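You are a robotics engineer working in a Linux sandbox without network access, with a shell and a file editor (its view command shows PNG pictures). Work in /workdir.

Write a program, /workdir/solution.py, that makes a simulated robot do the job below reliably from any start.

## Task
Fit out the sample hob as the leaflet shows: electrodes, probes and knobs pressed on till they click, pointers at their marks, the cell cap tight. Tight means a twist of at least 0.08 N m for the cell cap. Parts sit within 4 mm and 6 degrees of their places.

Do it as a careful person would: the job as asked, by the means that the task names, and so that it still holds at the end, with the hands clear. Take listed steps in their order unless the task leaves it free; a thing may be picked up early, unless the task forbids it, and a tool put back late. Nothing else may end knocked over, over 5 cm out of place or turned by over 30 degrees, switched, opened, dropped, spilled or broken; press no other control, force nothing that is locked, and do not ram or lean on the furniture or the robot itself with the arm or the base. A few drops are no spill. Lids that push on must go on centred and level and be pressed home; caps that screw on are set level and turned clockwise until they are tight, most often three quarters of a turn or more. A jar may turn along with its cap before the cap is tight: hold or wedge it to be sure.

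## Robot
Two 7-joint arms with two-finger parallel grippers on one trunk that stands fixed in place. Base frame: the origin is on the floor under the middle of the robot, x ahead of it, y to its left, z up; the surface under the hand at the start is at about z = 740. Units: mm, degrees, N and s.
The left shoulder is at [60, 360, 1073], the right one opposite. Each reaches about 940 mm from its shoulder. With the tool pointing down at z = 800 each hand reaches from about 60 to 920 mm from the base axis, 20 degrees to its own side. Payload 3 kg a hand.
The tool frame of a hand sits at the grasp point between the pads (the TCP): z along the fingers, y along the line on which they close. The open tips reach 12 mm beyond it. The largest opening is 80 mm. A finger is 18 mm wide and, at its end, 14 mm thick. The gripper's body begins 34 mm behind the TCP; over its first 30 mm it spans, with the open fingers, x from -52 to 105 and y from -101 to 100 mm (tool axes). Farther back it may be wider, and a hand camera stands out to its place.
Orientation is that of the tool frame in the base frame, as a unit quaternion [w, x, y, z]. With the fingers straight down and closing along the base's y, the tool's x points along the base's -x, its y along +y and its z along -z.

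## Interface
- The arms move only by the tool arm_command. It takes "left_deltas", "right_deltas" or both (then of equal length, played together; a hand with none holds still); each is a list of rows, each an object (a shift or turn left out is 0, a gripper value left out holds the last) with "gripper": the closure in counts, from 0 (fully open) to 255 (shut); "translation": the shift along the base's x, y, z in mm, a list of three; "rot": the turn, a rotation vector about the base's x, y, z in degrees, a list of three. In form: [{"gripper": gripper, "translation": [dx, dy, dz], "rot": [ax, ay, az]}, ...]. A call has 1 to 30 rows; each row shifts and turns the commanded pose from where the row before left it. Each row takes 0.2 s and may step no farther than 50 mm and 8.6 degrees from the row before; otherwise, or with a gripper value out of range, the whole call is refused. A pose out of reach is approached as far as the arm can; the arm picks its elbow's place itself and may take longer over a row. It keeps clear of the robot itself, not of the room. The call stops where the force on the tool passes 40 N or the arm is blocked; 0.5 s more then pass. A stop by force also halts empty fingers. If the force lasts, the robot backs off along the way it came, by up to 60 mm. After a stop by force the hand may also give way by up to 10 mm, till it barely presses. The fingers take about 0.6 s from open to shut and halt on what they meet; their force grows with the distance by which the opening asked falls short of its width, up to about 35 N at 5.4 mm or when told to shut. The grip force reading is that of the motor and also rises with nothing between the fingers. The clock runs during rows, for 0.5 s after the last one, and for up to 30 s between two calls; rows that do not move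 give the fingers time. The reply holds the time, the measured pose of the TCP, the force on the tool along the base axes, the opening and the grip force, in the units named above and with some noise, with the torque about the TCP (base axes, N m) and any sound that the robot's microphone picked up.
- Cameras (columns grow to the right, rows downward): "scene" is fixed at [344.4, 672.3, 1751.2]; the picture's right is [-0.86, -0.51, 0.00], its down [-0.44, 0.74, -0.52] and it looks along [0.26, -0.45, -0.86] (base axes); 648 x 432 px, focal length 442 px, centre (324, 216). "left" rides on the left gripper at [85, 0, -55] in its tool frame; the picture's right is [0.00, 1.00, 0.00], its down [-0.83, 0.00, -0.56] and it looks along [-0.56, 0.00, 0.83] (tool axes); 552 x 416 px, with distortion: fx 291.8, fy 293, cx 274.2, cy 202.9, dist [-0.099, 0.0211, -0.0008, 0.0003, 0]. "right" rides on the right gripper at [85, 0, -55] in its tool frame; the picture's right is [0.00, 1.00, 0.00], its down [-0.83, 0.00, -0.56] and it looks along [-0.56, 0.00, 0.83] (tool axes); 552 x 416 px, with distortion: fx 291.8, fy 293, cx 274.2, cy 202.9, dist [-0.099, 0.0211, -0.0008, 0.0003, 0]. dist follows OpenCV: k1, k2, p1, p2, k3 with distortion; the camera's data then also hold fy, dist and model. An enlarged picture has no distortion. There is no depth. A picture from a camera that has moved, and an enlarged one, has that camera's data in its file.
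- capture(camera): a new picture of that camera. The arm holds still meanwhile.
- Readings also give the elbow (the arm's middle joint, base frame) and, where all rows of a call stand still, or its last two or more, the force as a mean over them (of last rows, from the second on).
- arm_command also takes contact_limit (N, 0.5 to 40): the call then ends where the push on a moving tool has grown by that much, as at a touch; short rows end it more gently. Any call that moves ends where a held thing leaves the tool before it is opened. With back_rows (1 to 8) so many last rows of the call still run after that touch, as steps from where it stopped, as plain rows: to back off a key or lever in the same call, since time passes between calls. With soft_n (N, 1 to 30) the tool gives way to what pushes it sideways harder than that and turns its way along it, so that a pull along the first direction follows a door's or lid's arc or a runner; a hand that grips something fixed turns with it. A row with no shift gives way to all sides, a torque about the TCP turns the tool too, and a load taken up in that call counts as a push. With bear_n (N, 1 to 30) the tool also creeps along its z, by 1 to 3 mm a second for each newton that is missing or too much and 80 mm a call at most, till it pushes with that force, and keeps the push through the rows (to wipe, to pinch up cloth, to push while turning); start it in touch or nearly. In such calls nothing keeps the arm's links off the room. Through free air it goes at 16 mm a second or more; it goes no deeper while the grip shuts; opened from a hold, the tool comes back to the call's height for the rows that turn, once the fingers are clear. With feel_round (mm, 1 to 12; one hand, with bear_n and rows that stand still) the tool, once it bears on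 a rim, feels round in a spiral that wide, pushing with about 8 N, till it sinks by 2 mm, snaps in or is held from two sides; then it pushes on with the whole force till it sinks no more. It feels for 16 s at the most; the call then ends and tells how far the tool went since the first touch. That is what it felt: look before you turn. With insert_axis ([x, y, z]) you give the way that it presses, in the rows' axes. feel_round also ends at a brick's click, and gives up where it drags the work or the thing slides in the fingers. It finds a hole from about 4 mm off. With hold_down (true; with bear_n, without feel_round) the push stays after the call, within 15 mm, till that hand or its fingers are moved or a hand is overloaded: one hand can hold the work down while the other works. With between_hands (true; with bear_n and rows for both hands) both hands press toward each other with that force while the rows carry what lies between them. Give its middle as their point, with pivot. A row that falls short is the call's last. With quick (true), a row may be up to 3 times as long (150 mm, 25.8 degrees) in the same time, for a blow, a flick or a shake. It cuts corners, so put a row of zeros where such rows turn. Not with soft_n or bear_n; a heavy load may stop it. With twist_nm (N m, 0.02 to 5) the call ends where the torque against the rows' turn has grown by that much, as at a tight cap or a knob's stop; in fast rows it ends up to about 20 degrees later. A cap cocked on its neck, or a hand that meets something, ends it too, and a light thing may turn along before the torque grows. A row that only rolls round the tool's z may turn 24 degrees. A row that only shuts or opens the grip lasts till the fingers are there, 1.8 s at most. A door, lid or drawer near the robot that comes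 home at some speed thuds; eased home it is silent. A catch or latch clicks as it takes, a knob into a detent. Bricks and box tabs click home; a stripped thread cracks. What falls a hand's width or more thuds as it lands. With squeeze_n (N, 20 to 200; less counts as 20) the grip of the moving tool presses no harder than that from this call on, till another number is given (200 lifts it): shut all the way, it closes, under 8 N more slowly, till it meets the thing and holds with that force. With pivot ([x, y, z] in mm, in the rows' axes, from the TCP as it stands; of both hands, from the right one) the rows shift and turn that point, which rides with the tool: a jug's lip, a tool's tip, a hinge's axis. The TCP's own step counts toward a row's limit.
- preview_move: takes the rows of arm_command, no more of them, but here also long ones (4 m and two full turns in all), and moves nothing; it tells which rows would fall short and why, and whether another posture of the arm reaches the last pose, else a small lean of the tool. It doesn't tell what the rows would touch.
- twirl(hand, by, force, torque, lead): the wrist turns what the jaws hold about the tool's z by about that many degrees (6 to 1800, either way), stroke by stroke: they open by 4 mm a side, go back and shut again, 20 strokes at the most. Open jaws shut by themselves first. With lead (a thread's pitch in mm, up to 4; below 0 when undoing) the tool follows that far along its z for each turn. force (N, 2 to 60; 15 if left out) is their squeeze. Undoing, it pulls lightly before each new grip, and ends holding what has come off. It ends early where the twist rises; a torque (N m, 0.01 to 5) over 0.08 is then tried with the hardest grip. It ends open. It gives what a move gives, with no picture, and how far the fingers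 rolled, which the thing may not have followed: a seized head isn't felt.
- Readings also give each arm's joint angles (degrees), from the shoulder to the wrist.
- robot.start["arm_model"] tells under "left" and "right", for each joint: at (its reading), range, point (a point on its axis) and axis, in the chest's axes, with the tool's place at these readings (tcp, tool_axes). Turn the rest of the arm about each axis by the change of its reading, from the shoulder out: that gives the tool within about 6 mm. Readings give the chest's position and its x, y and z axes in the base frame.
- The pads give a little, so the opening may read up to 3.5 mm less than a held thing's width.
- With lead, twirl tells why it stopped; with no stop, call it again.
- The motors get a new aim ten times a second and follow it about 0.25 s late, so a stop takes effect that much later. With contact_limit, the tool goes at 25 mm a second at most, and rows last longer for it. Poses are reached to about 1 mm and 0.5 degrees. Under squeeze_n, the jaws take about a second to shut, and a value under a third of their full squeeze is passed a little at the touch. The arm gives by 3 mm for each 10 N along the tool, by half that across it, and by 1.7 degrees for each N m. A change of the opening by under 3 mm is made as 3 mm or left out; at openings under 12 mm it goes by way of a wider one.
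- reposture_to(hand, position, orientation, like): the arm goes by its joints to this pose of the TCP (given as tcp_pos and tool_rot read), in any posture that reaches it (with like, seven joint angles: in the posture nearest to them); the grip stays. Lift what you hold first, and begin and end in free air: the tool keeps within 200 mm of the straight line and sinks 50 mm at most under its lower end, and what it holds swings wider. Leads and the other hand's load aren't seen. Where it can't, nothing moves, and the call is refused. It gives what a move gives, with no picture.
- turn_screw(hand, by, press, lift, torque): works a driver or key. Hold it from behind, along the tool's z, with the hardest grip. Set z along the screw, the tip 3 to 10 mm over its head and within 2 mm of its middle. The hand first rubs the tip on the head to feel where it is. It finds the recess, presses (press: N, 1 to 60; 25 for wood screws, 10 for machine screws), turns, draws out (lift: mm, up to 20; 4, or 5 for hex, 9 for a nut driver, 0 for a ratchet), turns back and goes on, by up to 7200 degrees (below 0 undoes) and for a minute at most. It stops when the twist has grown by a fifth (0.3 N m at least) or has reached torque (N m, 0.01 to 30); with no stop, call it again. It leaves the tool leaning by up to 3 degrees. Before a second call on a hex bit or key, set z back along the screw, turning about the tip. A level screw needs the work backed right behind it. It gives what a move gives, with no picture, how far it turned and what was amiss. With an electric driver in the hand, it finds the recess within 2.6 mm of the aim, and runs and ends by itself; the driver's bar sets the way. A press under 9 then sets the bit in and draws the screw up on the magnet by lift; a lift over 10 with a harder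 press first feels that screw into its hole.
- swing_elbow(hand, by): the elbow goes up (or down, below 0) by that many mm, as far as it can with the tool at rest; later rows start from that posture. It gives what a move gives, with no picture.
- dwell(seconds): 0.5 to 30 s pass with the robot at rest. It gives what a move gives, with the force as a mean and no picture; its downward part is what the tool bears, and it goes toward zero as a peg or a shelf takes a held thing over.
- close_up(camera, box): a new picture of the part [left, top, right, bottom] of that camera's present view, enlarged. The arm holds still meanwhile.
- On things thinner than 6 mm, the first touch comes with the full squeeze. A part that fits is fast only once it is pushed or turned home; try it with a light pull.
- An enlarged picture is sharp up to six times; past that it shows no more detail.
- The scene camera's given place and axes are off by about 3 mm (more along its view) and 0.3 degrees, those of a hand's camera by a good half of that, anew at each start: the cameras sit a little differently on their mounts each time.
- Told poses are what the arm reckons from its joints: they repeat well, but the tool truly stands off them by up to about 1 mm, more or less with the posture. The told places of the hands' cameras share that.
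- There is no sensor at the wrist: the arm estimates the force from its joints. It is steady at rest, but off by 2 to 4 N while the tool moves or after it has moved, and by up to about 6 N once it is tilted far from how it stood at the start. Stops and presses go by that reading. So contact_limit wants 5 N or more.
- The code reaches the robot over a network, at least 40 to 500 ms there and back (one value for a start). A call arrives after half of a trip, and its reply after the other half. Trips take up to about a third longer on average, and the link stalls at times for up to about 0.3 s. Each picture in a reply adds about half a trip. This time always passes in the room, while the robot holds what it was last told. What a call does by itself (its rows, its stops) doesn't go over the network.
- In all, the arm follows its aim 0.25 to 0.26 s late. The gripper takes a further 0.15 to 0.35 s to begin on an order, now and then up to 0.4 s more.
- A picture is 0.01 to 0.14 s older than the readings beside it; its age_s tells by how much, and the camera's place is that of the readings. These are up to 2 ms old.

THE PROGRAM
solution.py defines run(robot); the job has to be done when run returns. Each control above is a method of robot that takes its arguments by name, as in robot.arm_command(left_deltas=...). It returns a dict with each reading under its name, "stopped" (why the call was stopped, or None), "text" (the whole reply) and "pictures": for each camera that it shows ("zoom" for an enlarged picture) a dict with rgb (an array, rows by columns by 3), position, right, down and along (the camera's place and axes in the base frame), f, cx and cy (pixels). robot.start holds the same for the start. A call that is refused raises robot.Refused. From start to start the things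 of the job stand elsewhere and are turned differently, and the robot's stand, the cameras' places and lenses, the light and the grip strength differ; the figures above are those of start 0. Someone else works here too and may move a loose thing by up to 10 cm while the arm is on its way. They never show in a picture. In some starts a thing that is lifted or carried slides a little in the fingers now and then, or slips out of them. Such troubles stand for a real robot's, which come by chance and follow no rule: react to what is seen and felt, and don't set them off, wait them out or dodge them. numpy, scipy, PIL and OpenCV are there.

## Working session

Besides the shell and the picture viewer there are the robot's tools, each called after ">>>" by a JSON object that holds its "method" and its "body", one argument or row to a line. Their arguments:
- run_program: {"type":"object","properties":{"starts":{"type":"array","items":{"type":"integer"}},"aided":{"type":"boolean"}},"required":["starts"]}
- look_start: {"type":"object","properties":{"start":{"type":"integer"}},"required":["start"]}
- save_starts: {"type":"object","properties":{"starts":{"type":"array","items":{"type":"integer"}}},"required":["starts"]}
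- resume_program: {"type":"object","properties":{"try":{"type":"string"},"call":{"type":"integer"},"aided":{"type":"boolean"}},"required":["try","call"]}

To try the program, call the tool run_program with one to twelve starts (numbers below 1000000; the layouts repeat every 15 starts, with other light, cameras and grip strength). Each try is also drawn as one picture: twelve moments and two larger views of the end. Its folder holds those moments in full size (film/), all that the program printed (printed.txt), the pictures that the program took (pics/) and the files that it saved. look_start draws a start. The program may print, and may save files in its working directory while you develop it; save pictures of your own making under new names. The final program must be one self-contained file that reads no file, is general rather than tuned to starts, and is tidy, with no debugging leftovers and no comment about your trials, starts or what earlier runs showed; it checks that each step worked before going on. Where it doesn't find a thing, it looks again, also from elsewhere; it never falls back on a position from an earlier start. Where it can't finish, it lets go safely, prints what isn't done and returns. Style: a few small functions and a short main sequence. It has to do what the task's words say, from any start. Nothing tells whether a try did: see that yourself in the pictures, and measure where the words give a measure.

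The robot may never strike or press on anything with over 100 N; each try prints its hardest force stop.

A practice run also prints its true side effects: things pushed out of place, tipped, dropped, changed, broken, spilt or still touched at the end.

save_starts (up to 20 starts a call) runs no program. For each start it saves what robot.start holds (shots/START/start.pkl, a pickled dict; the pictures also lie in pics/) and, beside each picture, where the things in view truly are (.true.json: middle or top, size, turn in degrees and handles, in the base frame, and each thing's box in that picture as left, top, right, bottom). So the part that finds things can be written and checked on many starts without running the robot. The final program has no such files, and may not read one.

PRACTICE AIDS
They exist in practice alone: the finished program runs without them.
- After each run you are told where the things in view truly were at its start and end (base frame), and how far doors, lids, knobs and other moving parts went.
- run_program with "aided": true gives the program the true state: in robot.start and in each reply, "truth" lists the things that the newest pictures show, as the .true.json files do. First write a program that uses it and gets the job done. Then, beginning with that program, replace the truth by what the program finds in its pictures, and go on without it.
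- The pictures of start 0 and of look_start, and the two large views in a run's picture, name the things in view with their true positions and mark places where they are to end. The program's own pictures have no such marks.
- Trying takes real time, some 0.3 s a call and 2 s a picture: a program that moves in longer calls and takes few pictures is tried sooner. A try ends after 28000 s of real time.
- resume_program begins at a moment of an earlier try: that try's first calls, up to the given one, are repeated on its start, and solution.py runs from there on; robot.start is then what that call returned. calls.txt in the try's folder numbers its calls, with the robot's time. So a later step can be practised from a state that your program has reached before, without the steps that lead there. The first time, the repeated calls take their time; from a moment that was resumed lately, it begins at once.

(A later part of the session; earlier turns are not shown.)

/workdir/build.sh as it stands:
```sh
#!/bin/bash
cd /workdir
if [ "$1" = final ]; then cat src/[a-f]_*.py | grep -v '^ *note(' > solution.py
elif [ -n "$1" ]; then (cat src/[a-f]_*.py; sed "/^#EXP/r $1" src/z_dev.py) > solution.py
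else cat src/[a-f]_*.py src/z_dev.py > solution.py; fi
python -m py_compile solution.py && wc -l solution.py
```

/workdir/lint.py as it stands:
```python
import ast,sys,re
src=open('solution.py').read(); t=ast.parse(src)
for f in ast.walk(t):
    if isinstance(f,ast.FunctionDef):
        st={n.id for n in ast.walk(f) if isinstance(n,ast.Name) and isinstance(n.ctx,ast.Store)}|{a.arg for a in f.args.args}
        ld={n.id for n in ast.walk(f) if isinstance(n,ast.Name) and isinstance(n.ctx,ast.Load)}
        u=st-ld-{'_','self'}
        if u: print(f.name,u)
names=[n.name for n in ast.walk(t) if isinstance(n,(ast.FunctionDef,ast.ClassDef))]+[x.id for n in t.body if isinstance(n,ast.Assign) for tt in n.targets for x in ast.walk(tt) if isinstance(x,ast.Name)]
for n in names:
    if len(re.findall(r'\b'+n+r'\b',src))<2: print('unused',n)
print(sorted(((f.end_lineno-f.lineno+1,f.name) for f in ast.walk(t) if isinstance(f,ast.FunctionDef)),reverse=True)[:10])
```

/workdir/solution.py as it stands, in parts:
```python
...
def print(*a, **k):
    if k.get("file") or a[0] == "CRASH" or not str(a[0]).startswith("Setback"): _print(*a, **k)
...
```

View /workdir/m1.png

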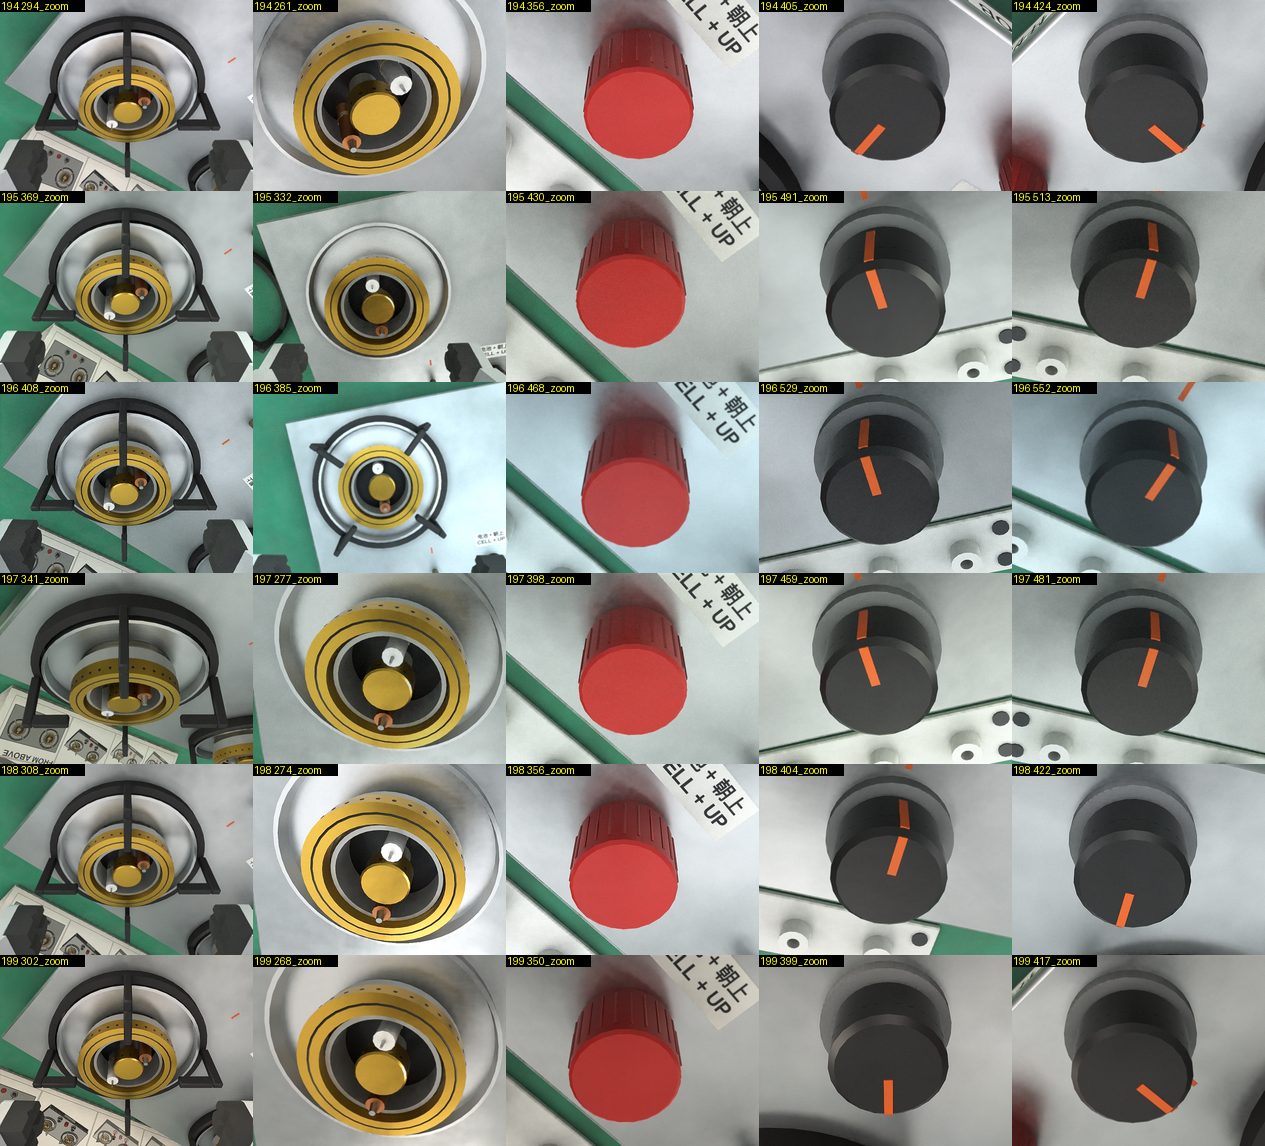

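View /workdir/m2.png

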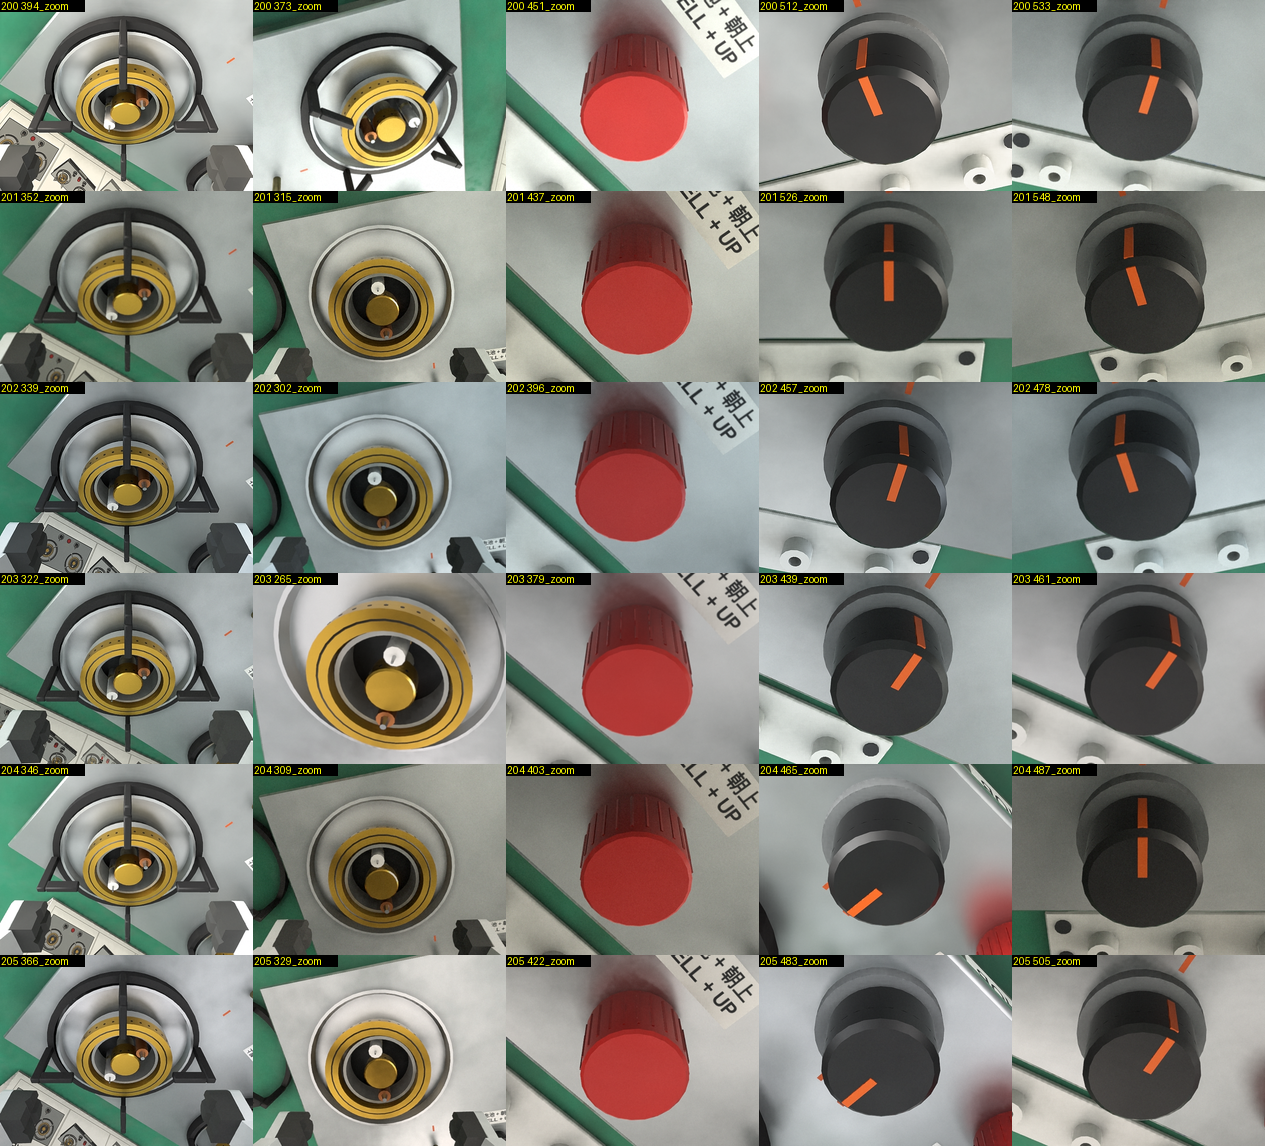

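```bash
cd /workdir; rm -rf src_049; cp -r src src_049; ./build.sh final; python lint.py; awk 'length>110' solution.py | wc -l; grep -n "note(\|open(\|pickle\|truth\|#EXP" solution.py; grep -n "#" solution.py | grep -v -- "-----"; python -c "import ast,sys; ast.parse(open('solution.py').read()); import solution; print('ok')"; cp solution.py sol_049.py; sed -n 185,434p solution.py
```

```text
1595 solution.py
unused run
unused __post_init__
unused __str__
[(38, 'survey'), (31, 'push_into_reach'), (30, 'fit_shape'), (27, 'stand_aside'), (27, 'measure_load'), (26, 'track_down'), (22, 'calibrate'), (21, 'fit_anyhow'), (20, 'visible_rims'), (20, 'sightings')]
0
1335:    # Blur and squash make a thing look a little bigger, and so nearer, than it is.
1491:        # A thread wants an upright hand: stand the cap nearer, and take it anew.
ok


# ------------------------------------------------------------------ vision

CAMERA_AT = np.array([85, 0, -55.])
CAMERA_AXES = np.array([[0, 1, 0], [-.827, 0, -.562], [-.562, 0, .827]])
MAT_TINT = np.array([.51, 1, .79])


def camera_of(pose):
    return pose[:3] + axes_of(pose) @ CAMERA_AT


class View:
    """A picture of a hand's camera, with the hand's pose and opening at that moment."""

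    def __init__(self, picture, pose, opening, mount, mat=None):
        self.pose, self.opening = pose, opening
        self.rgb = cv2.GaussianBlur(np.float32(picture["rgb"]), (0, 0), 1) + 2
        u, _, vt = np.linalg.svd([picture["right"], picture["down"], picture["along"]])
        self.told_axes = u @ vt
        self.focal = np.array([picture["f"], picture.get("fy", picture["f"])])
        self.centre = np.array([picture["cx"], picture["cy"]]) - .5
        self.distortion = picture.get("dist", [0] * 5)
        self.mount(mount)
        red, green, blue = self.rgb.transpose(2, 0, 1)
        greens = self.rgb[(green > 1.5 * red) & (green > blue) & (green > 50)]
        self.mat = np.median(greens, 0) if mat is None or len(greens) > .1 * red.size else mat

    def mount(self, error):
        """Corrects the camera's place on the hand and its told axes by a shift and a turn."""
        self.eye = camera_of(self.pose) + error[:3] @ self.told_axes
        self.axes = rotation(error[3:]) @ self.told_axes

    def project(self, points):
        q = (points - self.eye) @ self.axes.T
        x, y = (np.clip(q[..., i] / np.maximum(q[..., 2], 1), -1.3, 1.3) for i in (0, 1))
        k1, k2, p1, p2, _ = self.distortion
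        r2 = x * x + y * y
        gain = 1 + r2 * (k1 + r2 * k2) + 2 * (p1 * y + p2 * x)
        return np.stack([x * gain + p2 * r2, y * gain + p1 * r2], -1) * self.focal + self.centre

    def sample(self, image, points):
        """The values of image where points show, and 0 outside it."""
        uv = np.float32(self.project(points))
        rows = uv.reshape(-1, uv.shape[-2], 2)
        parts = [cv2.remap(image, rows[i:i + 30000], None, cv2.INTER_LINEAR)
                 for i in range(0, len(rows), 30000)]
        return np.concatenate(parts).reshape(uv.shape[:-1] + image.shape[2:])

    @cached_property
    def clear(self):
        """1 in the picture, but 0 where the fingers show."""
        mask = np.ones(self.rgb.shape[:2], np.float32)
        for side in (1, -1):
            finger = (FINGER + [0, self.opening / 2, 0]) * [1, side, 1]
            self.blot(mask, self.pose[:3] + finger @ axes_of(self.pose).T)
        return mask

    def blot(self, mask, points, value=0):
        cv2.fillConvexPoly(mask, cv2.convexHull(np.int32(self.project(points))), value)

    def colour(self, name):
        """Which pixels have that colour, with the green mat as the reference."""
        red, green, blue = np.log(self.rgb / self.mat * MAT_TINT).transpose(2, 0, 1)
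        warmth, yellow = red - green, green - blue
        plain = (warmth > -.36) & (warmth < .25) & (yellow < .3)
        return self.clear * ({
            "light": plain & (green > -.4),
            "dark": (warmth > -.5) & (warmth < .3) & (green < -.45),
            "gold": (warmth > -.15) & (warmth < .45) & (yellow > .4),
            "brass": (warmth > -.12) & (warmth < .25) & (yellow > .15),
            "blue": yellow < -.4,
            "copper": (warmth > .25) & (yellow > .15),
            "red": (warmth > .6) & (yellow < .3),
            "warm": warmth > .4,
            "mat": warmth < -.4}[name])

    @cached_property
    def edges(self):
        """For each pixel that lies on an edge, the unit vector at twice that edge's angle."""
        gy, gx = np.gradient(np.log(self.rgb + 20), axis=(0, 1))
        doubled = np.stack([(gx * gx - gy * gy).sum(2), (2 * gx * gy).sum(2)], -1)
        return doubled / (np.linalg.norm(doubled, axis=2, keepdims=True) + .02 ** 2)

    def behind_fingers(self, points):
        x, y, z = np.moveaxis((points - self.pose[:3]) @ axes_of(self.pose), -1, 0)
        gap = abs(y) - self.opening / 2
        return (abs(x) < 11) & (gap > -1) & (gap < 17 - np.minimum(z, 0)) & (z < 14)


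def colour_pattern(shape):
    """Rings of points on a shape's top, which have its colour, and beside it, which haven't."""
    turn = np.arange(0, 360, 15)
    radii = shape.bore + (shape.radius - shape.bore) * np.array([.3, .5, .7])
    on = np.vstack([polar(r, turn, shape.tops[int(r * 4)]) for r in radii])
    margin = 3 + .4 * shape.height
    radii = [r for r in (shape.radius + margin, shape.bore - margin) if r > 0]
    return on, np.vstack([polar(r, turn, shape.height / 2) for r in radii])


def match_colour(view, colour, pattern, places):
    """How well a pattern's points show that colour, and lack it, at each of the places."""
    image = cv2.GaussianBlur(view.colour(colour), (0, 0), 1)
    on, off = (view.sample(image, places[:, None] + points).mean(1) for points in pattern)
    return on * (1 - off)


def peak(scores, places, within):
    """The middle of the highest hill of scores, and its height."""
    hill = np.linalg.norm(places - places[scores.argmax()], axis=1) < within
    weights = hill * np.maximum(scores - .9 * scores.max(), 0) + 1e-12
    return weights @ places / weights.sum(), scores.max()


def marked_axes(view, shape, place, axes=np.eye(3)):
    """A shape's axes, turned the way that its pointer or arms point."""
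    if not shape.marks:
        return axes
    angles = np.arange(0, shape.period, .5)
    turns = angles[:, None] + np.arange(0, 360, shape.period)
    points = np.hstack([polar(r, turns, z) for r, z in shape.marks]) @ axes.T + place
    share = view.sample(view.colour(shape.mark_colour), points).mean(1)
    if share.max() < .4:
        raise Setback(f"can't see how the {shape.name} is turned")
    weights = np.maximum(share - .7 * share.max(), 0)
    return axes @ spun(bearing(weights @ polar(1, angles * 360 / shape.period)) * shape.period / 360)


def visible_rims(view, shape, place, axes):
    """Points on those edges of a shape that show in a view, and their directions."""
    eye, points, along = (view.eye - place) @ axes, [], []
    for (radius, z), (next_radius, next_z) in zip(shape.profile, np.roll(shape.profile, -1, 0)):
        turn = np.linspace(0, 360, int(min(6 * radius, 84)), endpoint=False)
        points.append(polar(radius, turn, z))
        along.append(polar(1, turn + 90))
        if 0 < radius < np.hypot(*eye[:2]) and next_z > z + 2:
            sides = bearing(eye) + np.array([-1, 1]) * np.degrees(np.arccos(radius / np.hypot(*eye[:2])))
            sides, heights = grid(sides, np.arange(z + 1, next_z, 1.5)).T
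            points.append(polar(np.interp(heights, (z, next_z), (radius, next_radius)), sides, heights))
            along.append(np.tile([0, 0, 1], (len(points[-1]), 1)))
    points, along = np.vstack(points), np.vstack(along)
    sight = eye - points
    sight /= np.linalg.norm(sight, axis=1, keepdims=True)
    rays = points[:, None] + np.geomspace(1, 70, 40)[:, None] * sight[:, None]
    hidden = shape.contains(rays) | view.behind_fingers(place + rays @ axes.T)
    uv = view.project(place + points @ axes.T)
    shown = ~hidden.any(1) & (uv > 4).all(1) & (uv < np.subtract(view.rgb.shape[1::-1], 5)).all(1)
    return points[shown], along[shown]


def image_normals(view, points, along):
    step = view.project(points + .01 * along) - view.project(points)
    return step[:, ::-1] * [1, -1] / np.linalg.norm(step, axis=1, keepdims=True)


def pixel_size(view, place):
    return (place - view.eye) @ view.axes[2] / view.focal[0]


def match_edges(view, shape, places, blur, axes=np.eye(3)):
    """How well a shape's edges agree with the picture's, at each of the places."""
    middle = places.mean(0)
    points, along = (a @ axes.T for a in visible_rims(view, shape, middle, axes))
    if len(points) < 12:
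        return np.zeros(len(places))
    nx, ny = image_normals(view, middle + points, along).T
    edges = cv2.GaussianBlur(view.edges, (0, 0), blur / pixel_size(view, middle))
    seen = view.sample(edges, places[:, None] + points)
    return (seen[..., 0] * (nx * nx - ny * ny) + seen[..., 1] * 2 * nx * ny).mean(1)


def stripes_in(views, shape):
    """For each view and each of a shape's colours: the view, where it shows that colour, and
    points of the shape that have it."""
    return [(view, view.colour(colour), points) for view in views for colour, points in shape.stripes.items()]


def match_pose(views, shape, spots, step, blur):
    """For each way that a shape may lie on one of the spots, its best score, place and axes."""
    stripes = stripes_in(views, shape)
    for axes in shape.attitudes(step):
        rims = shape.rings([0, shape.height]) @ axes.T
        places = spots - [*rims.mean(0)[:2], rims[:, 2].min()]
        scores = np.prod([match_edges(view, shape, places, blur, axes).clip(0) for view in views] +
                         [view.sample(image, places[:, None] + points @ axes.T).mean(1) + .15
                          for view, image, points in stripes], 0)
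        yield scores.max() * shape.credit(axes) ** 2, places[scores.argmax()], axes


def best_of(guesses, count):
    return sorted(guesses, key=lambda guess: -guess[0])[:count]


def nearest_edges(view, shape, place, axes, within):
    """Pairs a shape's edge points with the picture's edges next to them."""
    points, along = visible_rims(view, shape, place, axes)
    world = place + points @ axes.T
    normals = image_normals(view, world, along @ axes.T)
    offsets = span(max(2.5, within / pixel_size(view, place)), .25)
    uv = view.project(world)[:, None] + offsets[:, None] * normals[:, None]
    shades = np.stack([map_coordinates(plane, [uv[..., 1], uv[..., 0]], order=1, mode="nearest")
                       for plane in np.log(view.rgb + 20).transpose(2, 0, 1)], -1)
    slopes = uniform_filter1d(np.linalg.norm(np.gradient(shades, .25, axis=1), axis=2), 5, mode="mirror")
    best, rows = slopes.argmax(1), np.arange(len(points))
    weights = np.clip(slopes[rows, best] / .04 - .25, 0, 1) * (best > 1) * (best < len(offsets) - 2)
    return points, uv[rows, best], normals, weights


@dataclass
class Fit:
    """Support is the number of edge points that agree with the pictures, quality their share."""
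    place: np.ndarray
    axes: np.ndarray
    mount: np.ndarray
    quality: float
    support: int


def fit_shape(views, shape, guesses, axes, freedom, within=1.5):
    """Fits a shape to the edges in views, from a guess at its place for each.  Freedom tells
    how far off its x, y and z, its tilt, its scale and, if it goes on, the six numbers of the
    camera's mount may be."""
    freedom, place, level = np.insert(freedom, 3, freedom[3]), np.mean(guesses, 0), axes

    def unpack(x, scaled=True):
        values = np.r_[x * freedom, np.zeros(6)]
        for view in views if len(freedom) > 6 else ():
            view.mount(values[6:12])
        turned = level @ rotation([*values[3:5], 0]) * (1 + values[5] * scaled)
        return place + values[:3], turned, values[6:12]

    def misses(x):
        at, axes, _ = unpack(x)
        return np.concatenate([((view.project(at + points @ axes.T) - uv) * normals).sum(1)
                               for view, (points, uv, normals, _) in zip(views, pairs)])

    x = np.zeros(len(freedom))
    for reach in within * np.array([1, .7, .45, .3, .3]):
        pairs = [nearest_edges(view, shape, guess, axes, reach) for view, guess in zip(views, guesses)]
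        weights = np.concatenate([pair[3] for pair in pairs])
        if reach == within and len(views) > 1:
            x = least_squares(lambda x: np.r_[misses(x) * weights / 4, x], x).x
        x = least_squares(lambda x: np.r_[misses(x) * weights, x], x, loss="cauchy",
                          f_scale=.8, max_nfev=12).x
        at, axes, _ = unpack(x)
        guesses = [at] * len(views)
    agree = (abs(misses(x)) < 1.2) & (weights > .1)
    return Fit(*unpack(x, False), agree.sum() / max(len(agree), 20), agree.sum())
```

>>> {"method": "run_program", "body": {
  "starts": [206,207,208,209,210,211,212,213,214,215,216,217]
}}

```text
start 206: the program ran to its end; ended at 696 s after 374 calls; force stops 0; side effects: none; picture: runs/049_start206/film.png
truly, at the start (base frame, mm): drip pan middle [643.0, 436.0, 747.0], turned -90.0 degrees; burner crown middle [821.0, 599.0, 753.0], turned -100.0 degrees; flame ring middle [685.0, 585.0, 746.0], turned -100.0 degrees; centre cap middle [582.0, 271.0, 748.0], turned -82.0 degrees; pan support middle [825.0, 428.0, 769.0], turned -96.0 degrees; knob seal middle [590.0, 590.0, 743.0], turned -110.0 degrees; drip pan middle [625.0, -249.0, 747.0], turned -83.0 degrees; burner crown middle [844.0, -394.0, 753.0], turned -91.0 degrees; flame ring middle [687.0, -404.0, 746.0], turned -93.0 degrees; centre cap middle [553.0, -61.0, 748.0], turned -84.0 degrees; pan support middle [823.0, -227.0, 769.0], turned -85.0 degrees; knob seal middle [585.0, -413.0, 743.0], turned -72.0 degrees; igniter cell middle [588.0, 100.0, 769.0], turned -90.0 degrees; burner electrode middle [588.0, 195.0, 767.0], turned -90.0 degrees; flame probe middle [588.0, 150.0, 767.0], turned -90.0 degrees; pointer knob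 middle [605.0, 323.0, 751.0], turned -96.0 degrees
truly, at the end (base frame, mm): drip pan middle [810.0, 223.0, 805.0], turned -93.0 degrees; burner crown middle [810.0, 223.0, 816.0], turned -100.0 degrees; flame ring middle [809.0, 223.0, 828.0], turned -121.0 degrees; centre cap middle [810.0, 222.0, 828.0], turned -82.0 degrees; pan support middle [811.0, 222.0, 827.0], turned -90.0 degrees; knob seal middle [685.0, 175.0, 801.0], turned -23.0 degrees; drip pan middle [810.0, -22.0, 805.0], turned -99.0 degrees; burner crown middle [811.0, -22.0, 816.0], turned -82.0 degrees; flame ring middle [811.0, -23.0, 828.0], turned -120.0 degrees; centre cap middle [810.0, -22.0, 828.0], turned -84.0 degrees; pan support middle [810.0, -22.0, 827.0], turned -89.0 degrees; knob seal middle [684.0, 25.0, 801.0], turned -67.0 degrees; igniter cell middle [685.0, 99.0, 797.0], turned -95.0 degrees; burner electrode middle [831.0, 222.0, 822.0], turned 95.0 degrees; flame probe middle [789.0, 222.0, 822.0], turned -47.0 degrees; pointer knob middle [685.0, 175.0, 817.0], turned -90.0 degrees
The hob is fitted out.

start 207: the program ran to its end; ended at 875 s after 399 calls; force stops 0; side effects: none; picture: runs/049_start207/film.png
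truly, at the start (base frame, mm): drip pan middle [645.0, 430.0, 747.0], turned -90.0 degrees; burner crown middle [868.0, 605.0, 753.0], turned -95.0 degrees; flame ring middle [696.0, 619.0, 746.0], turned -109.0 degrees; centre cap middle [565.0, 259.0, 748.0], turned -75.0 degrees; pan support middle [819.0, 428.0, 769.0], turned -86.0 degrees; knob seal middle [571.0, 559.0, 743.0], turned -84.0 degrees; drip pan middle [645.0, -230.0, 747.0], turned -90.0 degrees; burner crown middle [835.0, -404.0, 753.0], turned -113.0 degrees; flame ring middle [709.0, -376.0, 746.0], turned -102.0 degrees; centre cap middle [604.0, -76.0, 748.0], turned -106.0 degrees; pan support middle [870.0, -230.0, 769.0], turned -79.0 degrees; knob seal middle [580.0, -408.0, 743.0], turned -96.0 degrees; igniter cell middle [588.0, 100.0, 769.0], turned -90.0 degrees; burner electrode middle [588.0, 195.0, 767.0], turned -90.0 degrees; flame probe middle [588.0, 150.0, 767.0], turned -90.0 degrees; pointer knob middle [583.0, 315.0, 751.0], turned -90.0 degrees
truly, at the end (base frame, mm): drip pan middle [809.0, 223.0, 805.0], turned -89.0 degrees; burner crown middle [811.0, 221.0, 816.0], turned -94.0 degrees; flame ring middle [811.0, 220.0, 828.0], turned -128.0 degrees; centre cap middle [811.0, 222.0, 828.0], turned 105.0 degrees; pan support middle [811.0, 222.0, 827.0], turned -90.0 degrees; knob seal middle [686.0, 175.0, 801.0], turned -103.0 degrees; drip pan middle [811.0, -22.0, 805.0], turned -110.0 degrees; burner crown middle [811.0, -22.0, 816.0], turned -92.0 degrees; flame ring middle [810.0, -23.0, 828.0], turned -126.0 degrees; centre cap middle [811.0, -22.0, 828.0], turned -110.0 degrees; pan support middle [814.0, -22.0, 827.0], turned 1.0 degrees; knob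 seal middle [685.0, 26.0, 801.0], turned -95.0 degrees; igniter cell middle [685.0, 100.0, 797.0], turned -85.0 degrees; burner electrode middle [832.0, 222.0, 822.0], turned -90.0 degrees; flame probe middle [789.0, 222.0, 822.0], turned -50.0 degrees; pointer knob middle [685.0, 175.0, 817.0], turned -89.0 degrees
The hob is fitted out.

start 208: the program ran to its end; ended at 947 s after 460 calls; force stops 0; side effects: none; picture: runs/049_start208/film.png
truly, at the start (base frame, mm): drip pan middle [645.0, 430.0, 747.0], turned -90.0 degrees; burner crown middle [871.0, 607.0, 753.0], turned -93.0 degrees; flame ring middle [695.0, 577.0, 746.0], turned -86.0 degrees; centre cap middle [604.0, 261.0, 748.0], turned -91.0 degrees; pan support middle [817.0, 428.0, 769.0], turned -95.0 degrees; knob seal middle [582.0, 565.0, 743.0], turned -71.0 degrees; drip pan middle [677.0, -235.0, 747.0], turned -90.0 degrees; burner crown middle [851.0, -417.0, 753.0], turned -74.0 degrees; flame ring middle [707.0, -381.0, 746.0], turned -84.0 degrees; centre cap middle [587.0, -70.0, 748.0], turned -101.0 degrees; pan support middle [868.0, -240.0, 769.0], turned -87.0 degrees; knob seal middle [563.0, -404.0, 743.0], turned -94.0 degrees; igniter cell middle [588.0, 100.0, 769.0], turned -90.0 degrees; burner electrode middle [588.0, 195.0, 767.0], turned -90.0 degrees; flame probe middle [588.0, 150.0, 767.0], turned -90.0 degrees; pointer knob middle [612.0, 310.0, 751.0], turned -90.0 degrees
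truly, at the end (base frame, mm): drip pan middle [811.0, 222.0, 805.0], turned -90.0 degrees; burner crown middle [810.0, 221.0, 816.0], turned -93.0 degrees; flame ring middle [811.0, 222.0, 828.0], turned -87.0 degrees; centre cap middle [811.0, 222.0, 828.0], turned -44.0 degrees; pan support middle [812.0, 223.0, 827.0], turned -90.0 degrees; knob seal middle [685.0, 175.0, 801.0], turned 34.0 degrees; drip pan middle [811.0, -23.0, 805.0], turned -113.0 degrees; burner crown middle [811.0, -22.0, 816.0], turned -74.0 degrees; flame ring middle [811.0, -22.0, 828.0], turned -111.0 degrees; centre cap middle [810.0, -22.0, 828.0], turned -95.0 degrees; pan support middle [811.0, -23.0, 827.0], turned -90.0 degrees; knob seal middle [684.0, 25.0, 801.0], turned -119.0 degrees; igniter cell middle [685.0, 101.0, 797.0], turned -66.0 degrees; burner electrode middle [832.0, 222.0, 822.0], turned -90.0 degrees; flame probe middle [789.0, 222.0, 822.0], turned -50.0 degrees; pointer knob middle [685.0, 175.0, 817.0], turned -91.0 degrees
Setback: the fingers didn't close on the left hand's centre cap.
The hob is fitted out.

start 209: the program ran to its end; ended at 1204 s after 537 calls; force stops 0; side effects: none; picture: runs/049_start209/film.png
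truly, at the start (base frame, mm): drip pan middle [649.0, 434.0, 747.0], turned -90.0 degrees; burner crown middle [867.0, 606.0, 753.0], turned -83.0 degrees; flame ring middle [680.0, 591.0, 746.0], turned -85.0 degrees; centre cap middle [618.0, 274.0, 748.0], turned -81.0 degrees; pan support middle [830.0, 435.0, 769.0], turned -90.0 degrees; knob seal middle [572.0, 548.0, 743.0], turned -87.0 degrees; drip pan middle [643.0, -243.0, 747.0], turned -96.0 degrees; burner crown middle [852.0, -426.0, 753.0], turned -102.0 degrees; flame ring middle [694.0, -419.0, 746.0], turned -85.0 degrees; centre cap middle [584.0, -66.0, 748.0], turned -60.0 degrees; pan support middle [820.0, -219.0, 769.0], turned -88.0 degrees; knob seal middle [584.0, -377.0, 743.0], turned -120.0 degrees; igniter cell middle [588.0, 100.0, 769.0], turned -90.0 degrees; burner electrode middle [588.0, 195.0, 767.0], turned -90.0 degrees; flame probe middle [588.0, 150.0, 767.0], turned -90.0 degrees; pointer knob middle [584.0, 323.0, 751.0], turned -91.0 degrees
truly, at the end (base frame, mm): drip pan middle [810.0, 222.0, 805.0], turned -90.0 degrees; burner crown middle [811.0, 222.0, 816.0], turned -87.0 degrees; flame ring middle [810.0, 223.0, 828.0], turned -86.0 degrees; centre cap middle [811.0, 222.0, 828.0], turned -81.0 degrees; pan support middle [810.0, 221.0, 827.0], turned -90.0 degrees; knob seal middle [685.0, 176.0, 801.0], turned -79.0 degrees; drip pan middle [810.0, -23.0, 805.0], turned -115.0 degrees; burner crown middle [810.0, -22.0, 816.0], turned -102.0 degrees; flame ring middle [810.0, -23.0, 828.0], turned -40.0 degrees; pan support middle [810.0, -23.0, 827.0], turned -90.0 degrees; knob seal middle [686.0, 25.0, 801.0], turned 7.0 degrees; igniter cell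 middle [686.0, 100.0, 797.0], turned -60.0 degrees; burner electrode middle [832.0, 222.0, 822.0], turned 90.0 degrees; flame probe middle [789.0, 222.0, 822.0], turned -50.0 degrees; pointer knob middle [685.0, 175.0, 817.0], turned -90.0 degrees; pointer knob middle [685.0, 25.0, 817.0], turned -90.0 degrees
Setback: the fingers met something above the left hand's drip pan.
Setback: stopped in row 6 (left hand): the held thing left the tool; the commanded pose is now the measured one.
Setback: stopped in row 6 (right hand): the held thing left the tool; the commanded pose is now the measured one.
Setback: stopped in row 8 (right hand): the held thing left the tool; the commanded pose is now the measured one.
The hob is fitted out.

start 210: the program ran to its end; ended at 895 s after 444 calls; force stops 0; side effects: none; picture: runs/049_start210/film.png
truly, at the start (base frame, mm): drip pan middle [618.0, 442.0, 747.0], turned -95.0 degrees; burner crown middle [826.0, 608.0, 753.0], turned -99.0 degrees; flame ring middle [700.0, 588.0, 746.0], turned -80.0 degrees; centre cap middle [567.0, 276.0, 748.0], turned -73.0 degrees; pan support middle [821.0, 422.0, 769.0], turned -89.0 degrees; knob seal middle [577.0, 566.0, 743.0], turned -80.0 degrees; drip pan middle [619.0, -252.0, 747.0], turned -89.0 degrees; burner crown middle [820.0, -385.0, 753.0], turned -118.0 degrees; flame ring middle [688.0, -418.0, 746.0], turned -102.0 degrees; centre cap middle [583.0, -77.0, 748.0], turned -71.0 degrees; pan support middle [866.0, -225.0, 769.0], turned -86.0 degrees; knob seal middle [590.0, -390.0, 743.0], turned -106.0 degrees; igniter cell middle [588.0, 100.0, 769.0], turned -90.0 degrees; burner electrode middle [588.0, 195.0, 767.0],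 turned -90.0 degrees; flame probe middle [588.0, 150.0, 767.0], turned -90.0 degrees; pointer knob middle [588.0, 328.0, 751.0], turned -90.0 degrees
truly, at the end (base frame, mm): drip pan middle [809.0, 223.0, 805.0], turned -97.0 degrees; burner crown middle [811.0, 223.0, 816.0], turned -98.0 degrees; flame ring middle [811.0, 222.0, 828.0], turned -125.0 degrees; centre cap middle [809.0, 222.0, 828.0], turned -73.0 degrees; pan support middle [811.0, 224.0, 827.0], turned -90.0 degrees; knob seal middle [686.0, 175.0, 801.0], turned -83.0 degrees; drip pan middle [810.0, -23.0, 805.0], turned -104.0 degrees; burner crown middle [810.0, -22.0, 816.0], turned -97.0 degrees; flame ring middle [810.0, -24.0, 828.0], turned -122.0 degrees; centre cap middle [811.0, -22.0, 828.0], turned -77.0 degrees; pan support middle [810.0, -25.0, 827.0], turned -90.0 degrees; knob seal middle [686.0, 25.0, 801.0], turned -137.0 degrees; igniter cell middle [685.0, 100.0, 797.0], turned -66.0 degrees; burner electrode middle [832.0, 222.0, 822.0], turned -90.0 degrees; flame probe middle [789.0, 222.0, 822.0], turned -50.0 degrees; pointer knob middle [685.0, 175.0, 817.0], turned -90.0 degrees
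Setback: the right hand's pan support isn't where it was.
The hob is fitted out.

start 211: the program ran to its end; ended at 1045 s after 494 calls; force stops 0; side effects: none; picture: runs/049_start211/film.png
truly, at the start (base frame, mm): drip pan middle [632.0, 445.0, 747.0], turned -93.0 degrees; burner crown middle [844.0, 590.0, 753.0], turned -70.0 degrees; flame ring middle [707.0, 625.0, 746.0], turned -88.0 degrees; centre cap middle [576.0, 262.0, 748.0], turned -59.0 degrees; pan support middle [830.0, 435.0, 769.0], turned -90.0 degrees; knob seal middle [610.0, 593.0, 743.0], turned -99.0 degrees; drip pan middle [679.0, -258.0, 747.0], turned -89.0 degrees; burner crown middle [846.0, -406.0, 753.0], turned -54.0 degrees; flame ring middle [688.0, -402.0, 746.0], turned -81.0 degrees; centre cap middle [568.0, -64.0, 748.0], turned -69.0 degrees; pan support middle [858.0, -228.0, 769.0], turned -100.0 degrees; knob seal middle [593.0, -411.0, 743.0], turned -96.0 degrees; igniter cell middle [588.0, 100.0, 769.0], turned -90.0 degrees; burner electrode middle [588.0, 195.0, 767.0], turned -90.0 degrees; flame probe middle [588.0, 150.0, 767.0], turned -90.0 degrees; pointer knob middle [569.0, 327.0, 751.0], turned -99.0 degrees
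truly, at the end (base frame, mm): drip pan middle [810.0, 223.0, 805.0], turned -94.0 degrees; burner crown middle [810.0, 222.0, 816.0], turned -70.0 degrees; flame ring middle [809.0, 222.0, 828.0], turned -51.0 degrees; centre cap middle [811.0, 222.0, 828.0], turned -59.0 degrees; pan support middle [810.0, 222.0, 827.0], turned -90.0 degrees; knob seal middle [685.0, 176.0, 801.0], turned 6.0 degrees; drip pan middle [810.0, -24.0, 805.0], turned -93.0 degrees; burner crown middle [811.0, -22.0, 816.0], turned 27.0 degrees; flame ring middle [811.0, -22.0, 828.0], turned -107.0 degrees; centre cap middle [810.0, -22.0, 828.0], turned -66.0 degrees; pan support middle [811.0, -25.0, 827.0], turned -90.0 degrees; knob seal middle [685.0, 26.0, 801.0], turned -111.0 degrees; igniter cell middle [686.0, 100.0, 797.0], turned -65.0 degrees; burner electrode middle [831.0, 222.0, 822.0], turned -90.0 degrees; flame probe middle [789.0, 222.0, 822.0], turned -50.0 degrees; pointer knob middle [685.0, 175.0, 817.0], turned -90.0 degrees
Setback: stopped in row 5 (right hand): the held thing left the tool; the commanded pose is now the measured one.
Setback: the fingers didn't close on the left hand's flame ring.
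The hob is fitted out.

start 212: the program ran to its end; ended at 1056 s after 486 calls; force stops 0; side effects: none; picture: runs/049_start212/film.png
truly, at the start (base frame, mm): drip pan middle [641.0, 436.0, 747.0], turned -86.0 degrees; burner crown middle [865.0, 623.0, 753.0], turned -120.0 degrees; flame ring middle [702.0, 585.0, 746.0], turned -76.0 degrees; centre cap middle [597.0, 275.0, 748.0], turned -122.0 degrees; pan support middle [830.0, 422.0, 769.0], turned -88.0 degrees; knob seal middle [568.0, 552.0, 743.0], turned -82.0 degrees; drip pan middle [648.0, -247.0, 747.0], turned -81.0 degrees; burner crown middle [872.0, -410.0, 753.0], turned -103.0 degrees; flame ring middle [708.0, -410.0, 746.0], turned -92.0 degrees; centre cap middle [561.0, -73.0, 748.0], turned -69.0 degrees; pan support middle [844.0, -233.0, 769.0], turned -96.0 degrees; knob seal middle [597.0, -373.0, 743.0], turned -53.0 degrees; igniter cell middle [588.0, 100.0, 769.0], turned -90.0 degrees; burner electrode middle [588.0, 195.0, 767.0], turned -90.0 degrees; flame probe middle [588.0, 150.0, 767.0], turned -90.0 degrees; pointer knob middle [588.0, 328.0, 751.0], turned -90.0 degrees
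truly, at the end (base frame, mm): drip pan middle [811.0, 221.0, 805.0], turned -83.0 degrees; burner crown middle [810.0, 222.0, 816.0], turned -120.0 degrees; flame ring middle [810.0, 222.0, 828.0], turned -40.0 degrees; centre cap middle [810.0, 222.0, 828.0], turned -122.0 degrees; pan support middle [812.0, 220.0, 827.0], turned -90.0 degrees; knob seal middle [685.0, 175.0, 801.0], turned -87.0 degrees; drip pan middle [811.0, -22.0, 805.0], turned -99.0 degrees; burner crown middle [810.0, -21.0, 816.0], turned -98.0 degrees; flame ring middle [811.0, -21.0, 828.0], turned -116.0 degrees; centre cap middle [810.0, -22.0, 828.0], turned -35.0 degrees; pan support middle [811.0, -22.0, 827.0], turned -90.0 degrees; knob seal middle [686.0, 25.0, 801.0], turned -79.0 degrees; burner electrode middle [832.0, 222.0, 822.0], turned -80.0 degrees; flame probe middle [789.0, 222.0, 822.0], turned -54.0 degrees; pointer knob middle [685.0, 175.0, 817.0], turned -90.0 degrees; burner electrode middle [832.0, -22.0, 822.0], turned -85.0 degrees
Setback: the fingers didn't close on the left hand's flame ring.
Setback: the left hand's knob doesn't sit right.
The hob is fitted out.

start 213: the program ran to its end; ended at 971 s after 475 calls; force stops 0; side effects: none; picture: runs/049_start213/film.png
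truly, at the start (base frame, mm): drip pan middle [623.0, 443.0, 747.0], turned -100.0 degrees; burner crown middle [902.0, 621.0, 753.0], turned -60.0 degrees; flame ring middle [689.0, 623.0, 746.0], turned -82.0 degrees; centre cap middle [599.0, 277.0, 748.0], turned -100.0 degrees; pan support middle [821.0, 427.0, 769.0], turned -89.0 degrees; knob seal middle [569.0, 588.0, 743.0], turned -78.0 degrees; drip pan middle [624.0, -245.0, 747.0], turned -100.0 degrees; burner crown middle [874.0, -424.0, 753.0], turned -78.0 degrees; flame ring middle [704.0, -410.0, 746.0], turned -109.0 degrees; centre cap middle [602.0, -60.0, 748.0], turned -72.0 degrees; pan support middle [845.0, -232.0, 769.0], turned -91.0 degrees; knob seal middle [587.0, -375.0, 743.0], turned -54.0 degrees; igniter cell middle [588.0, 100.0, 769.0], turned -90.0 degrees; burner electrode middle [588.0, 195.0, 767.0], turned -90.0 degrees; flame probe middle [588.0, 150.0, 767.0], turned -90.0 degrees; pointer knob middle [595.0, 328.0, 751.0], turned -90.0 degrees
truly, at the end (base frame, mm): drip pan middle [810.0, 222.0, 805.0], turned -102.0 degrees; burner crown middle [810.0, 222.0, 816.0], turned -61.0 degrees; flame ring middle [811.0, 222.0, 828.0], turned -112.0 degrees; centre cap middle [811.0, 222.0, 828.0], turned -91.0 degrees; pan support middle [811.0, 222.0, 827.0], turned -90.0 degrees; knob seal middle [685.0, 175.0, 801.0], turned 22.0 degrees; drip pan middle [810.0, -24.0, 805.0], turned -117.0 degrees; burner crown middle [809.0, -22.0, 816.0], turned -78.0 degrees; flame ring middle [809.0, -24.0, 828.0], turned -130.0 degrees; centre cap middle [810.0, -22.0, 828.0], turned -77.0 degrees; pan support middle [811.0, -25.0, 827.0], turned -90.0 degrees; knob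 seal middle [685.0, 25.0, 801.0], turned -106.0 degrees; igniter cell middle [685.0, 99.0, 797.0], turned -61.0 degrees; burner electrode middle [832.0, 222.0, 822.0], turned -90.0 degrees; flame probe middle [789.0, 222.0, 822.0], turned -50.0 degrees; pointer knob middle [685.0, 175.0, 817.0], turned -90.0 degrees
Setback: the fingers didn't close on the left hand's centre cap.
Setback: stopped in row 2 (right hand): the held thing left the tool; the commanded pose is now the measured one.
The hob is fitted out.

start 214: the program ran to its end; ended at 856 s after 384 calls; force stops 0; side effects: none; picture: runs/049_start214/film.png
truly, at the start (base frame, mm): drip pan middle [614.0, 432.0, 747.0], turned -92.0 degrees; burner crown middle [861.0, 616.0, 753.0], turned -66.0 degrees; flame ring middle [702.0, 589.0, 746.0], turned -99.0 degrees; centre cap middle [562.0, 260.0, 748.0], turned -69.0 degrees; pan support middle [818.0, 436.0, 769.0], turned -92.0 degrees; knob seal middle [593.0, 611.0, 743.0], turned -121.0 degrees; drip pan middle [651.0, -247.0, 747.0], turned -98.0 degrees; burner crown middle [832.0, -393.0, 753.0], turned -83.0 degrees; flame ring middle [706.0, -417.0, 746.0], turned -79.0 degrees; centre cap middle [564.0, -58.0, 748.0], turned -82.0 degrees; pan support middle [846.0, -237.0, 769.0], turned -84.0 degrees; knob seal middle [586.0, -409.0, 743.0], turned -84.0 degrees; igniter cell middle [588.0, 100.0, 769.0], turned -90.0 degrees; burner electrode middle [588.0, 195.0, 767.0], turned -90.0 degrees; flame probe middle [588.0, 150.0, 767.0], turned -90.0 degrees; pointer knob middle [593.0, 316.0, 751.0], turned -99.0 degrees
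truly, at the end (base frame, mm): drip pan middle [810.0, 223.0, 805.0], turned -91.0 degrees; burner crown middle [811.0, 222.0, 816.0], turned -66.0 degrees; flame ring middle [811.0, 223.0, 828.0], turned -98.0 degrees; centre cap middle [810.0, 223.0, 828.0], turned -69.0 degrees; pan support middle [812.0, 223.0, 827.0], turned -90.0 degrees; knob seal middle [686.0, 175.0, 801.0], turned -22.0 degrees; drip pan middle [810.0, -23.0, 805.0], turned -117.0 degrees; burner crown middle [809.0, -22.0, 816.0], turned -83.0 degrees; flame ring middle [809.0, -22.0, 828.0], turned -98.0 degrees; centre cap middle [810.0, -21.0, 828.0], turned -83.0 degrees; pan support middle [811.0, -22.0, 827.0], turned -90.0 degrees; knob seal middle [686.0, 25.0, 801.0], turned -83.0 degrees; igniter cell middle [686.0, 100.0, 797.0], turned -75.0 degrees; burner electrode middle [832.0, 222.0, 822.0], turned -90.0 degrees; flame probe middle [789.0, 222.0, 822.0], turned -50.0 degrees; pointer knob middle [685.0, 175.0, 817.0], turned -91.0 degrees
The hob is fitted out.

start 215: the program ran to its end; ended at 909 s after 442 calls; force stops 0; side effects: none; picture: runs/049_start215/film.png
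truly, at the start (base frame, mm): drip pan middle [634.0, 437.0, 747.0], turned -90.0 degrees; burner crown middle [827.0, 621.0, 753.0], turned -100.0 degrees; flame ring middle [688.0, 600.0, 746.0], turned -108.0 degrees; centre cap middle [555.0, 258.0, 748.0], turned -78.0 degrees; pan support middle [830.0, 435.0, 769.0], turned -90.0 degrees; knob seal middle [587.0, 560.0, 743.0], turned -107.0 degrees; drip pan middle [628.0, -234.0, 747.0], turned -88.0 degrees; burner crown middle [890.0, -400.0, 753.0], turned -82.0 degrees; flame ring middle [711.0, -429.0, 746.0], turned -95.0 degrees; centre cap middle [586.0, -66.0, 748.0], turned -91.0 degrees; pan support middle [826.0, -225.0, 769.0], turned -97.0 degrees; knob seal middle [592.0, -397.0, 743.0], turned -88.0 degrees; igniter cell middle [588.0, 100.0, 769.0], turned -90.0 degrees; burner electrode middle [588.0, 195.0, 767.0], turned -90.0 degrees; flame probe middle [588.0, 150.0, 767.0], turned -90.0 degrees; pointer knob middle [611.0, 305.0, 751.0], turned -99.0 degrees
truly, at the end (base frame, mm): drip pan middle [809.0, 223.0, 805.0], turned -91.0 degrees; burner crown middle [810.0, 222.0, 816.0], turned -100.0 degrees; flame ring middle [810.0, 223.0, 828.0], turned -108.0 degrees; centre cap middle [811.0, 222.0, 828.0], turned -68.0 degrees; pan support middle [809.0, 222.0, 827.0], turned -90.0 degrees; knob seal middle [685.0, 175.0, 801.0], turned -2.0 degrees; drip pan middle [809.0, -21.0, 805.0], turned -107.0 degrees; burner crown middle [810.0, -21.0, 816.0], turned -82.0 degrees; flame ring middle [809.0, -21.0, 828.0], turned -115.0 degrees; centre cap middle [810.0, -21.0, 828.0], turned -96.0 degrees; pan support middle [810.0, -21.0, 827.0], turned -90.0 degrees; knob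 seal middle [686.0, 25.0, 801.0], turned -113.0 degrees; igniter cell middle [684.0, 100.0, 797.0], turned -55.0 degrees; burner electrode middle [831.0, 222.0, 822.0], turned -80.0 degrees; flame probe middle [789.0, 222.0, 822.0], turned -55.0 degrees; pointer knob middle [685.0, 175.0, 817.0], turned -90.0 degrees
Setback: the fingers didn't close on the left hand's centre cap.
The hob is fitted out.

start 216: the program ran to its end; ended at 812 s after 371 calls; force stops 0; side effects: none; picture: runs/049_start216/film.png
truly, at the start (base frame, mm): drip pan middle [635.0, 454.0, 747.0], turned -88.0 degrees; burner crown middle [833.0, 626.0, 753.0], turned -124.0 degrees; flame ring middle [713.0, 629.0, 746.0], turned -91.0 degrees; centre cap middle [612.0, 277.0, 748.0], turned -80.0 degrees; pan support middle [826.0, 432.0, 769.0], turned -92.0 degrees; knob seal middle [616.0, 587.0, 743.0], turned -64.0 degrees; drip pan middle [677.0, -243.0, 747.0], turned -99.0 degrees; burner crown middle [835.0, -402.0, 753.0], turned -83.0 degrees; flame ring middle [706.0, -406.0, 746.0], turned -77.0 degrees; centre cap middle [559.0, -76.0, 748.0], turned -84.0 degrees; pan support middle [863.0, -246.0, 769.0], turned -94.0 degrees; knob seal middle [592.0, -391.0, 743.0], turned -70.0 degrees; igniter cell middle [588.0, 100.0, 769.0], turned -90.0 degrees; burner electrode middle [588.0, 195.0, 767.0], turned -90.0 degrees; flame probe middle [588.0, 150.0, 767.0], turned -90.0 degrees; pointer knob middle [608.0, 343.0, 751.0], turned -69.0 degrees
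truly, at the end (base frame, mm): drip pan middle [810.0, 222.0, 805.0], turned -86.0 degrees; burner crown middle [810.0, 222.0, 816.0], turned -124.0 degrees; flame ring middle [809.0, 222.0, 828.0], turned 25.0 degrees; centre cap middle [811.0, 222.0, 828.0], turned -81.0 degrees; pan support middle [808.0, 223.0, 827.0], turned -90.0 degrees; knob seal middle [684.0, 175.0, 801.0], turned 22.0 degrees; drip pan middle [811.0, -22.0, 805.0], turned -116.0 degrees; burner crown middle [810.0, -22.0, 816.0], turned -73.0 degrees; flame ring middle [810.0, -23.0, 828.0], turned -97.0 degrees; centre cap middle [810.0, -22.0, 828.0], turned -79.0 degrees; pan support middle [811.0, -22.0, 827.0], turned -91.0 degrees; knob seal middle [685.0, 26.0, 801.0], turned -68.0 degrees; igniter cell middle [685.0, 100.0, 797.0], turned -52.0 degrees; burner electrode middle [832.0, 222.0, 822.0], turned -90.0 degrees; flame probe middle [789.0, 222.0, 822.0], turned -52.0 degrees; pointer knob middle [685.0, 175.0, 817.0], turned -90.0 degrees
The hob is fitted out.

start 217: the program ran to its end; ended at 735 s after 367 calls; force stops 0; side effects: none; picture: runs/049_start217/film.png
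truly, at the start (base frame, mm): drip pan middle [615.0, 436.0, 747.0], turned -90.0 degrees; burner crown middle [850.0, 614.0, 753.0], turned -57.0 degrees; flame ring middle [707.0, 597.0, 746.0], turned -91.0 degrees; centre cap middle [608.0, 265.0, 748.0], turned -61.0 degrees; pan support middle [817.0, 440.0, 769.0], turned -89.0 degrees; knob seal middle [562.0, 569.0, 743.0], turned -95.0 degrees; drip pan middle [653.0, -255.0, 747.0], turned -87.0 degrees; burner crown middle [917.0, -399.0, 753.0], turned -64.0 degrees; flame ring middle [700.0, -421.0, 746.0], turned -104.0 degrees; centre cap middle [575.0, -76.0, 748.0], turned -99.0 degrees; pan support middle [835.0, -232.0, 769.0], turned -92.0 degrees; knob seal middle [582.0, -401.0, 743.0], turned -78.0 degrees; igniter cell middle [588.0, 100.0, 769.0], turned -90.0 degrees; burner electrode middle [588.0, 195.0, 767.0], turned -90.0 degrees; flame probe middle [588.0, 150.0, 767.0], turned -90.0 degrees; pointer knob middle [603.0, 325.0, 751.0], turned -79.0 degrees
truly, at the end (base frame, mm): drip pan middle [810.0, 222.0, 805.0], turned -94.0 degrees; burner crown middle [810.0, 221.0, 816.0], turned -57.0 degrees; flame ring middle [809.0, 221.0, 828.0], turned -131.0 degrees; centre cap middle [810.0, 222.0, 828.0], turned -61.0 degrees; pan support middle [810.0, 221.0, 827.0], turned -90.0 degrees; knob seal middle [686.0, 175.0, 801.0], turned -115.0 degrees; drip pan middle [810.0, -22.0, 805.0], turned -107.0 degrees; burner crown middle [811.0, -22.0, 816.0], turned -53.0 degrees; flame ring middle [811.0, -23.0, 828.0], turned -115.0 degrees; centre cap middle [810.0, -22.0, 828.0], turned -79.0 degrees; pan support middle [810.0, -22.0, 827.0], turned -90.0 degrees; knob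 seal middle [685.0, 25.0, 801.0], turned -77.0 degrees; igniter cell middle [685.0, 99.0, 797.0], turned -85.0 degrees; burner electrode middle [832.0, 222.0, 822.0], turned 110.0 degrees; flame probe middle [789.0, 222.0, 822.0], turned -53.0 degrees; pointer knob middle [685.0, 175.0, 817.0], turned -89.0 degrees
The hob is fitted out.
```

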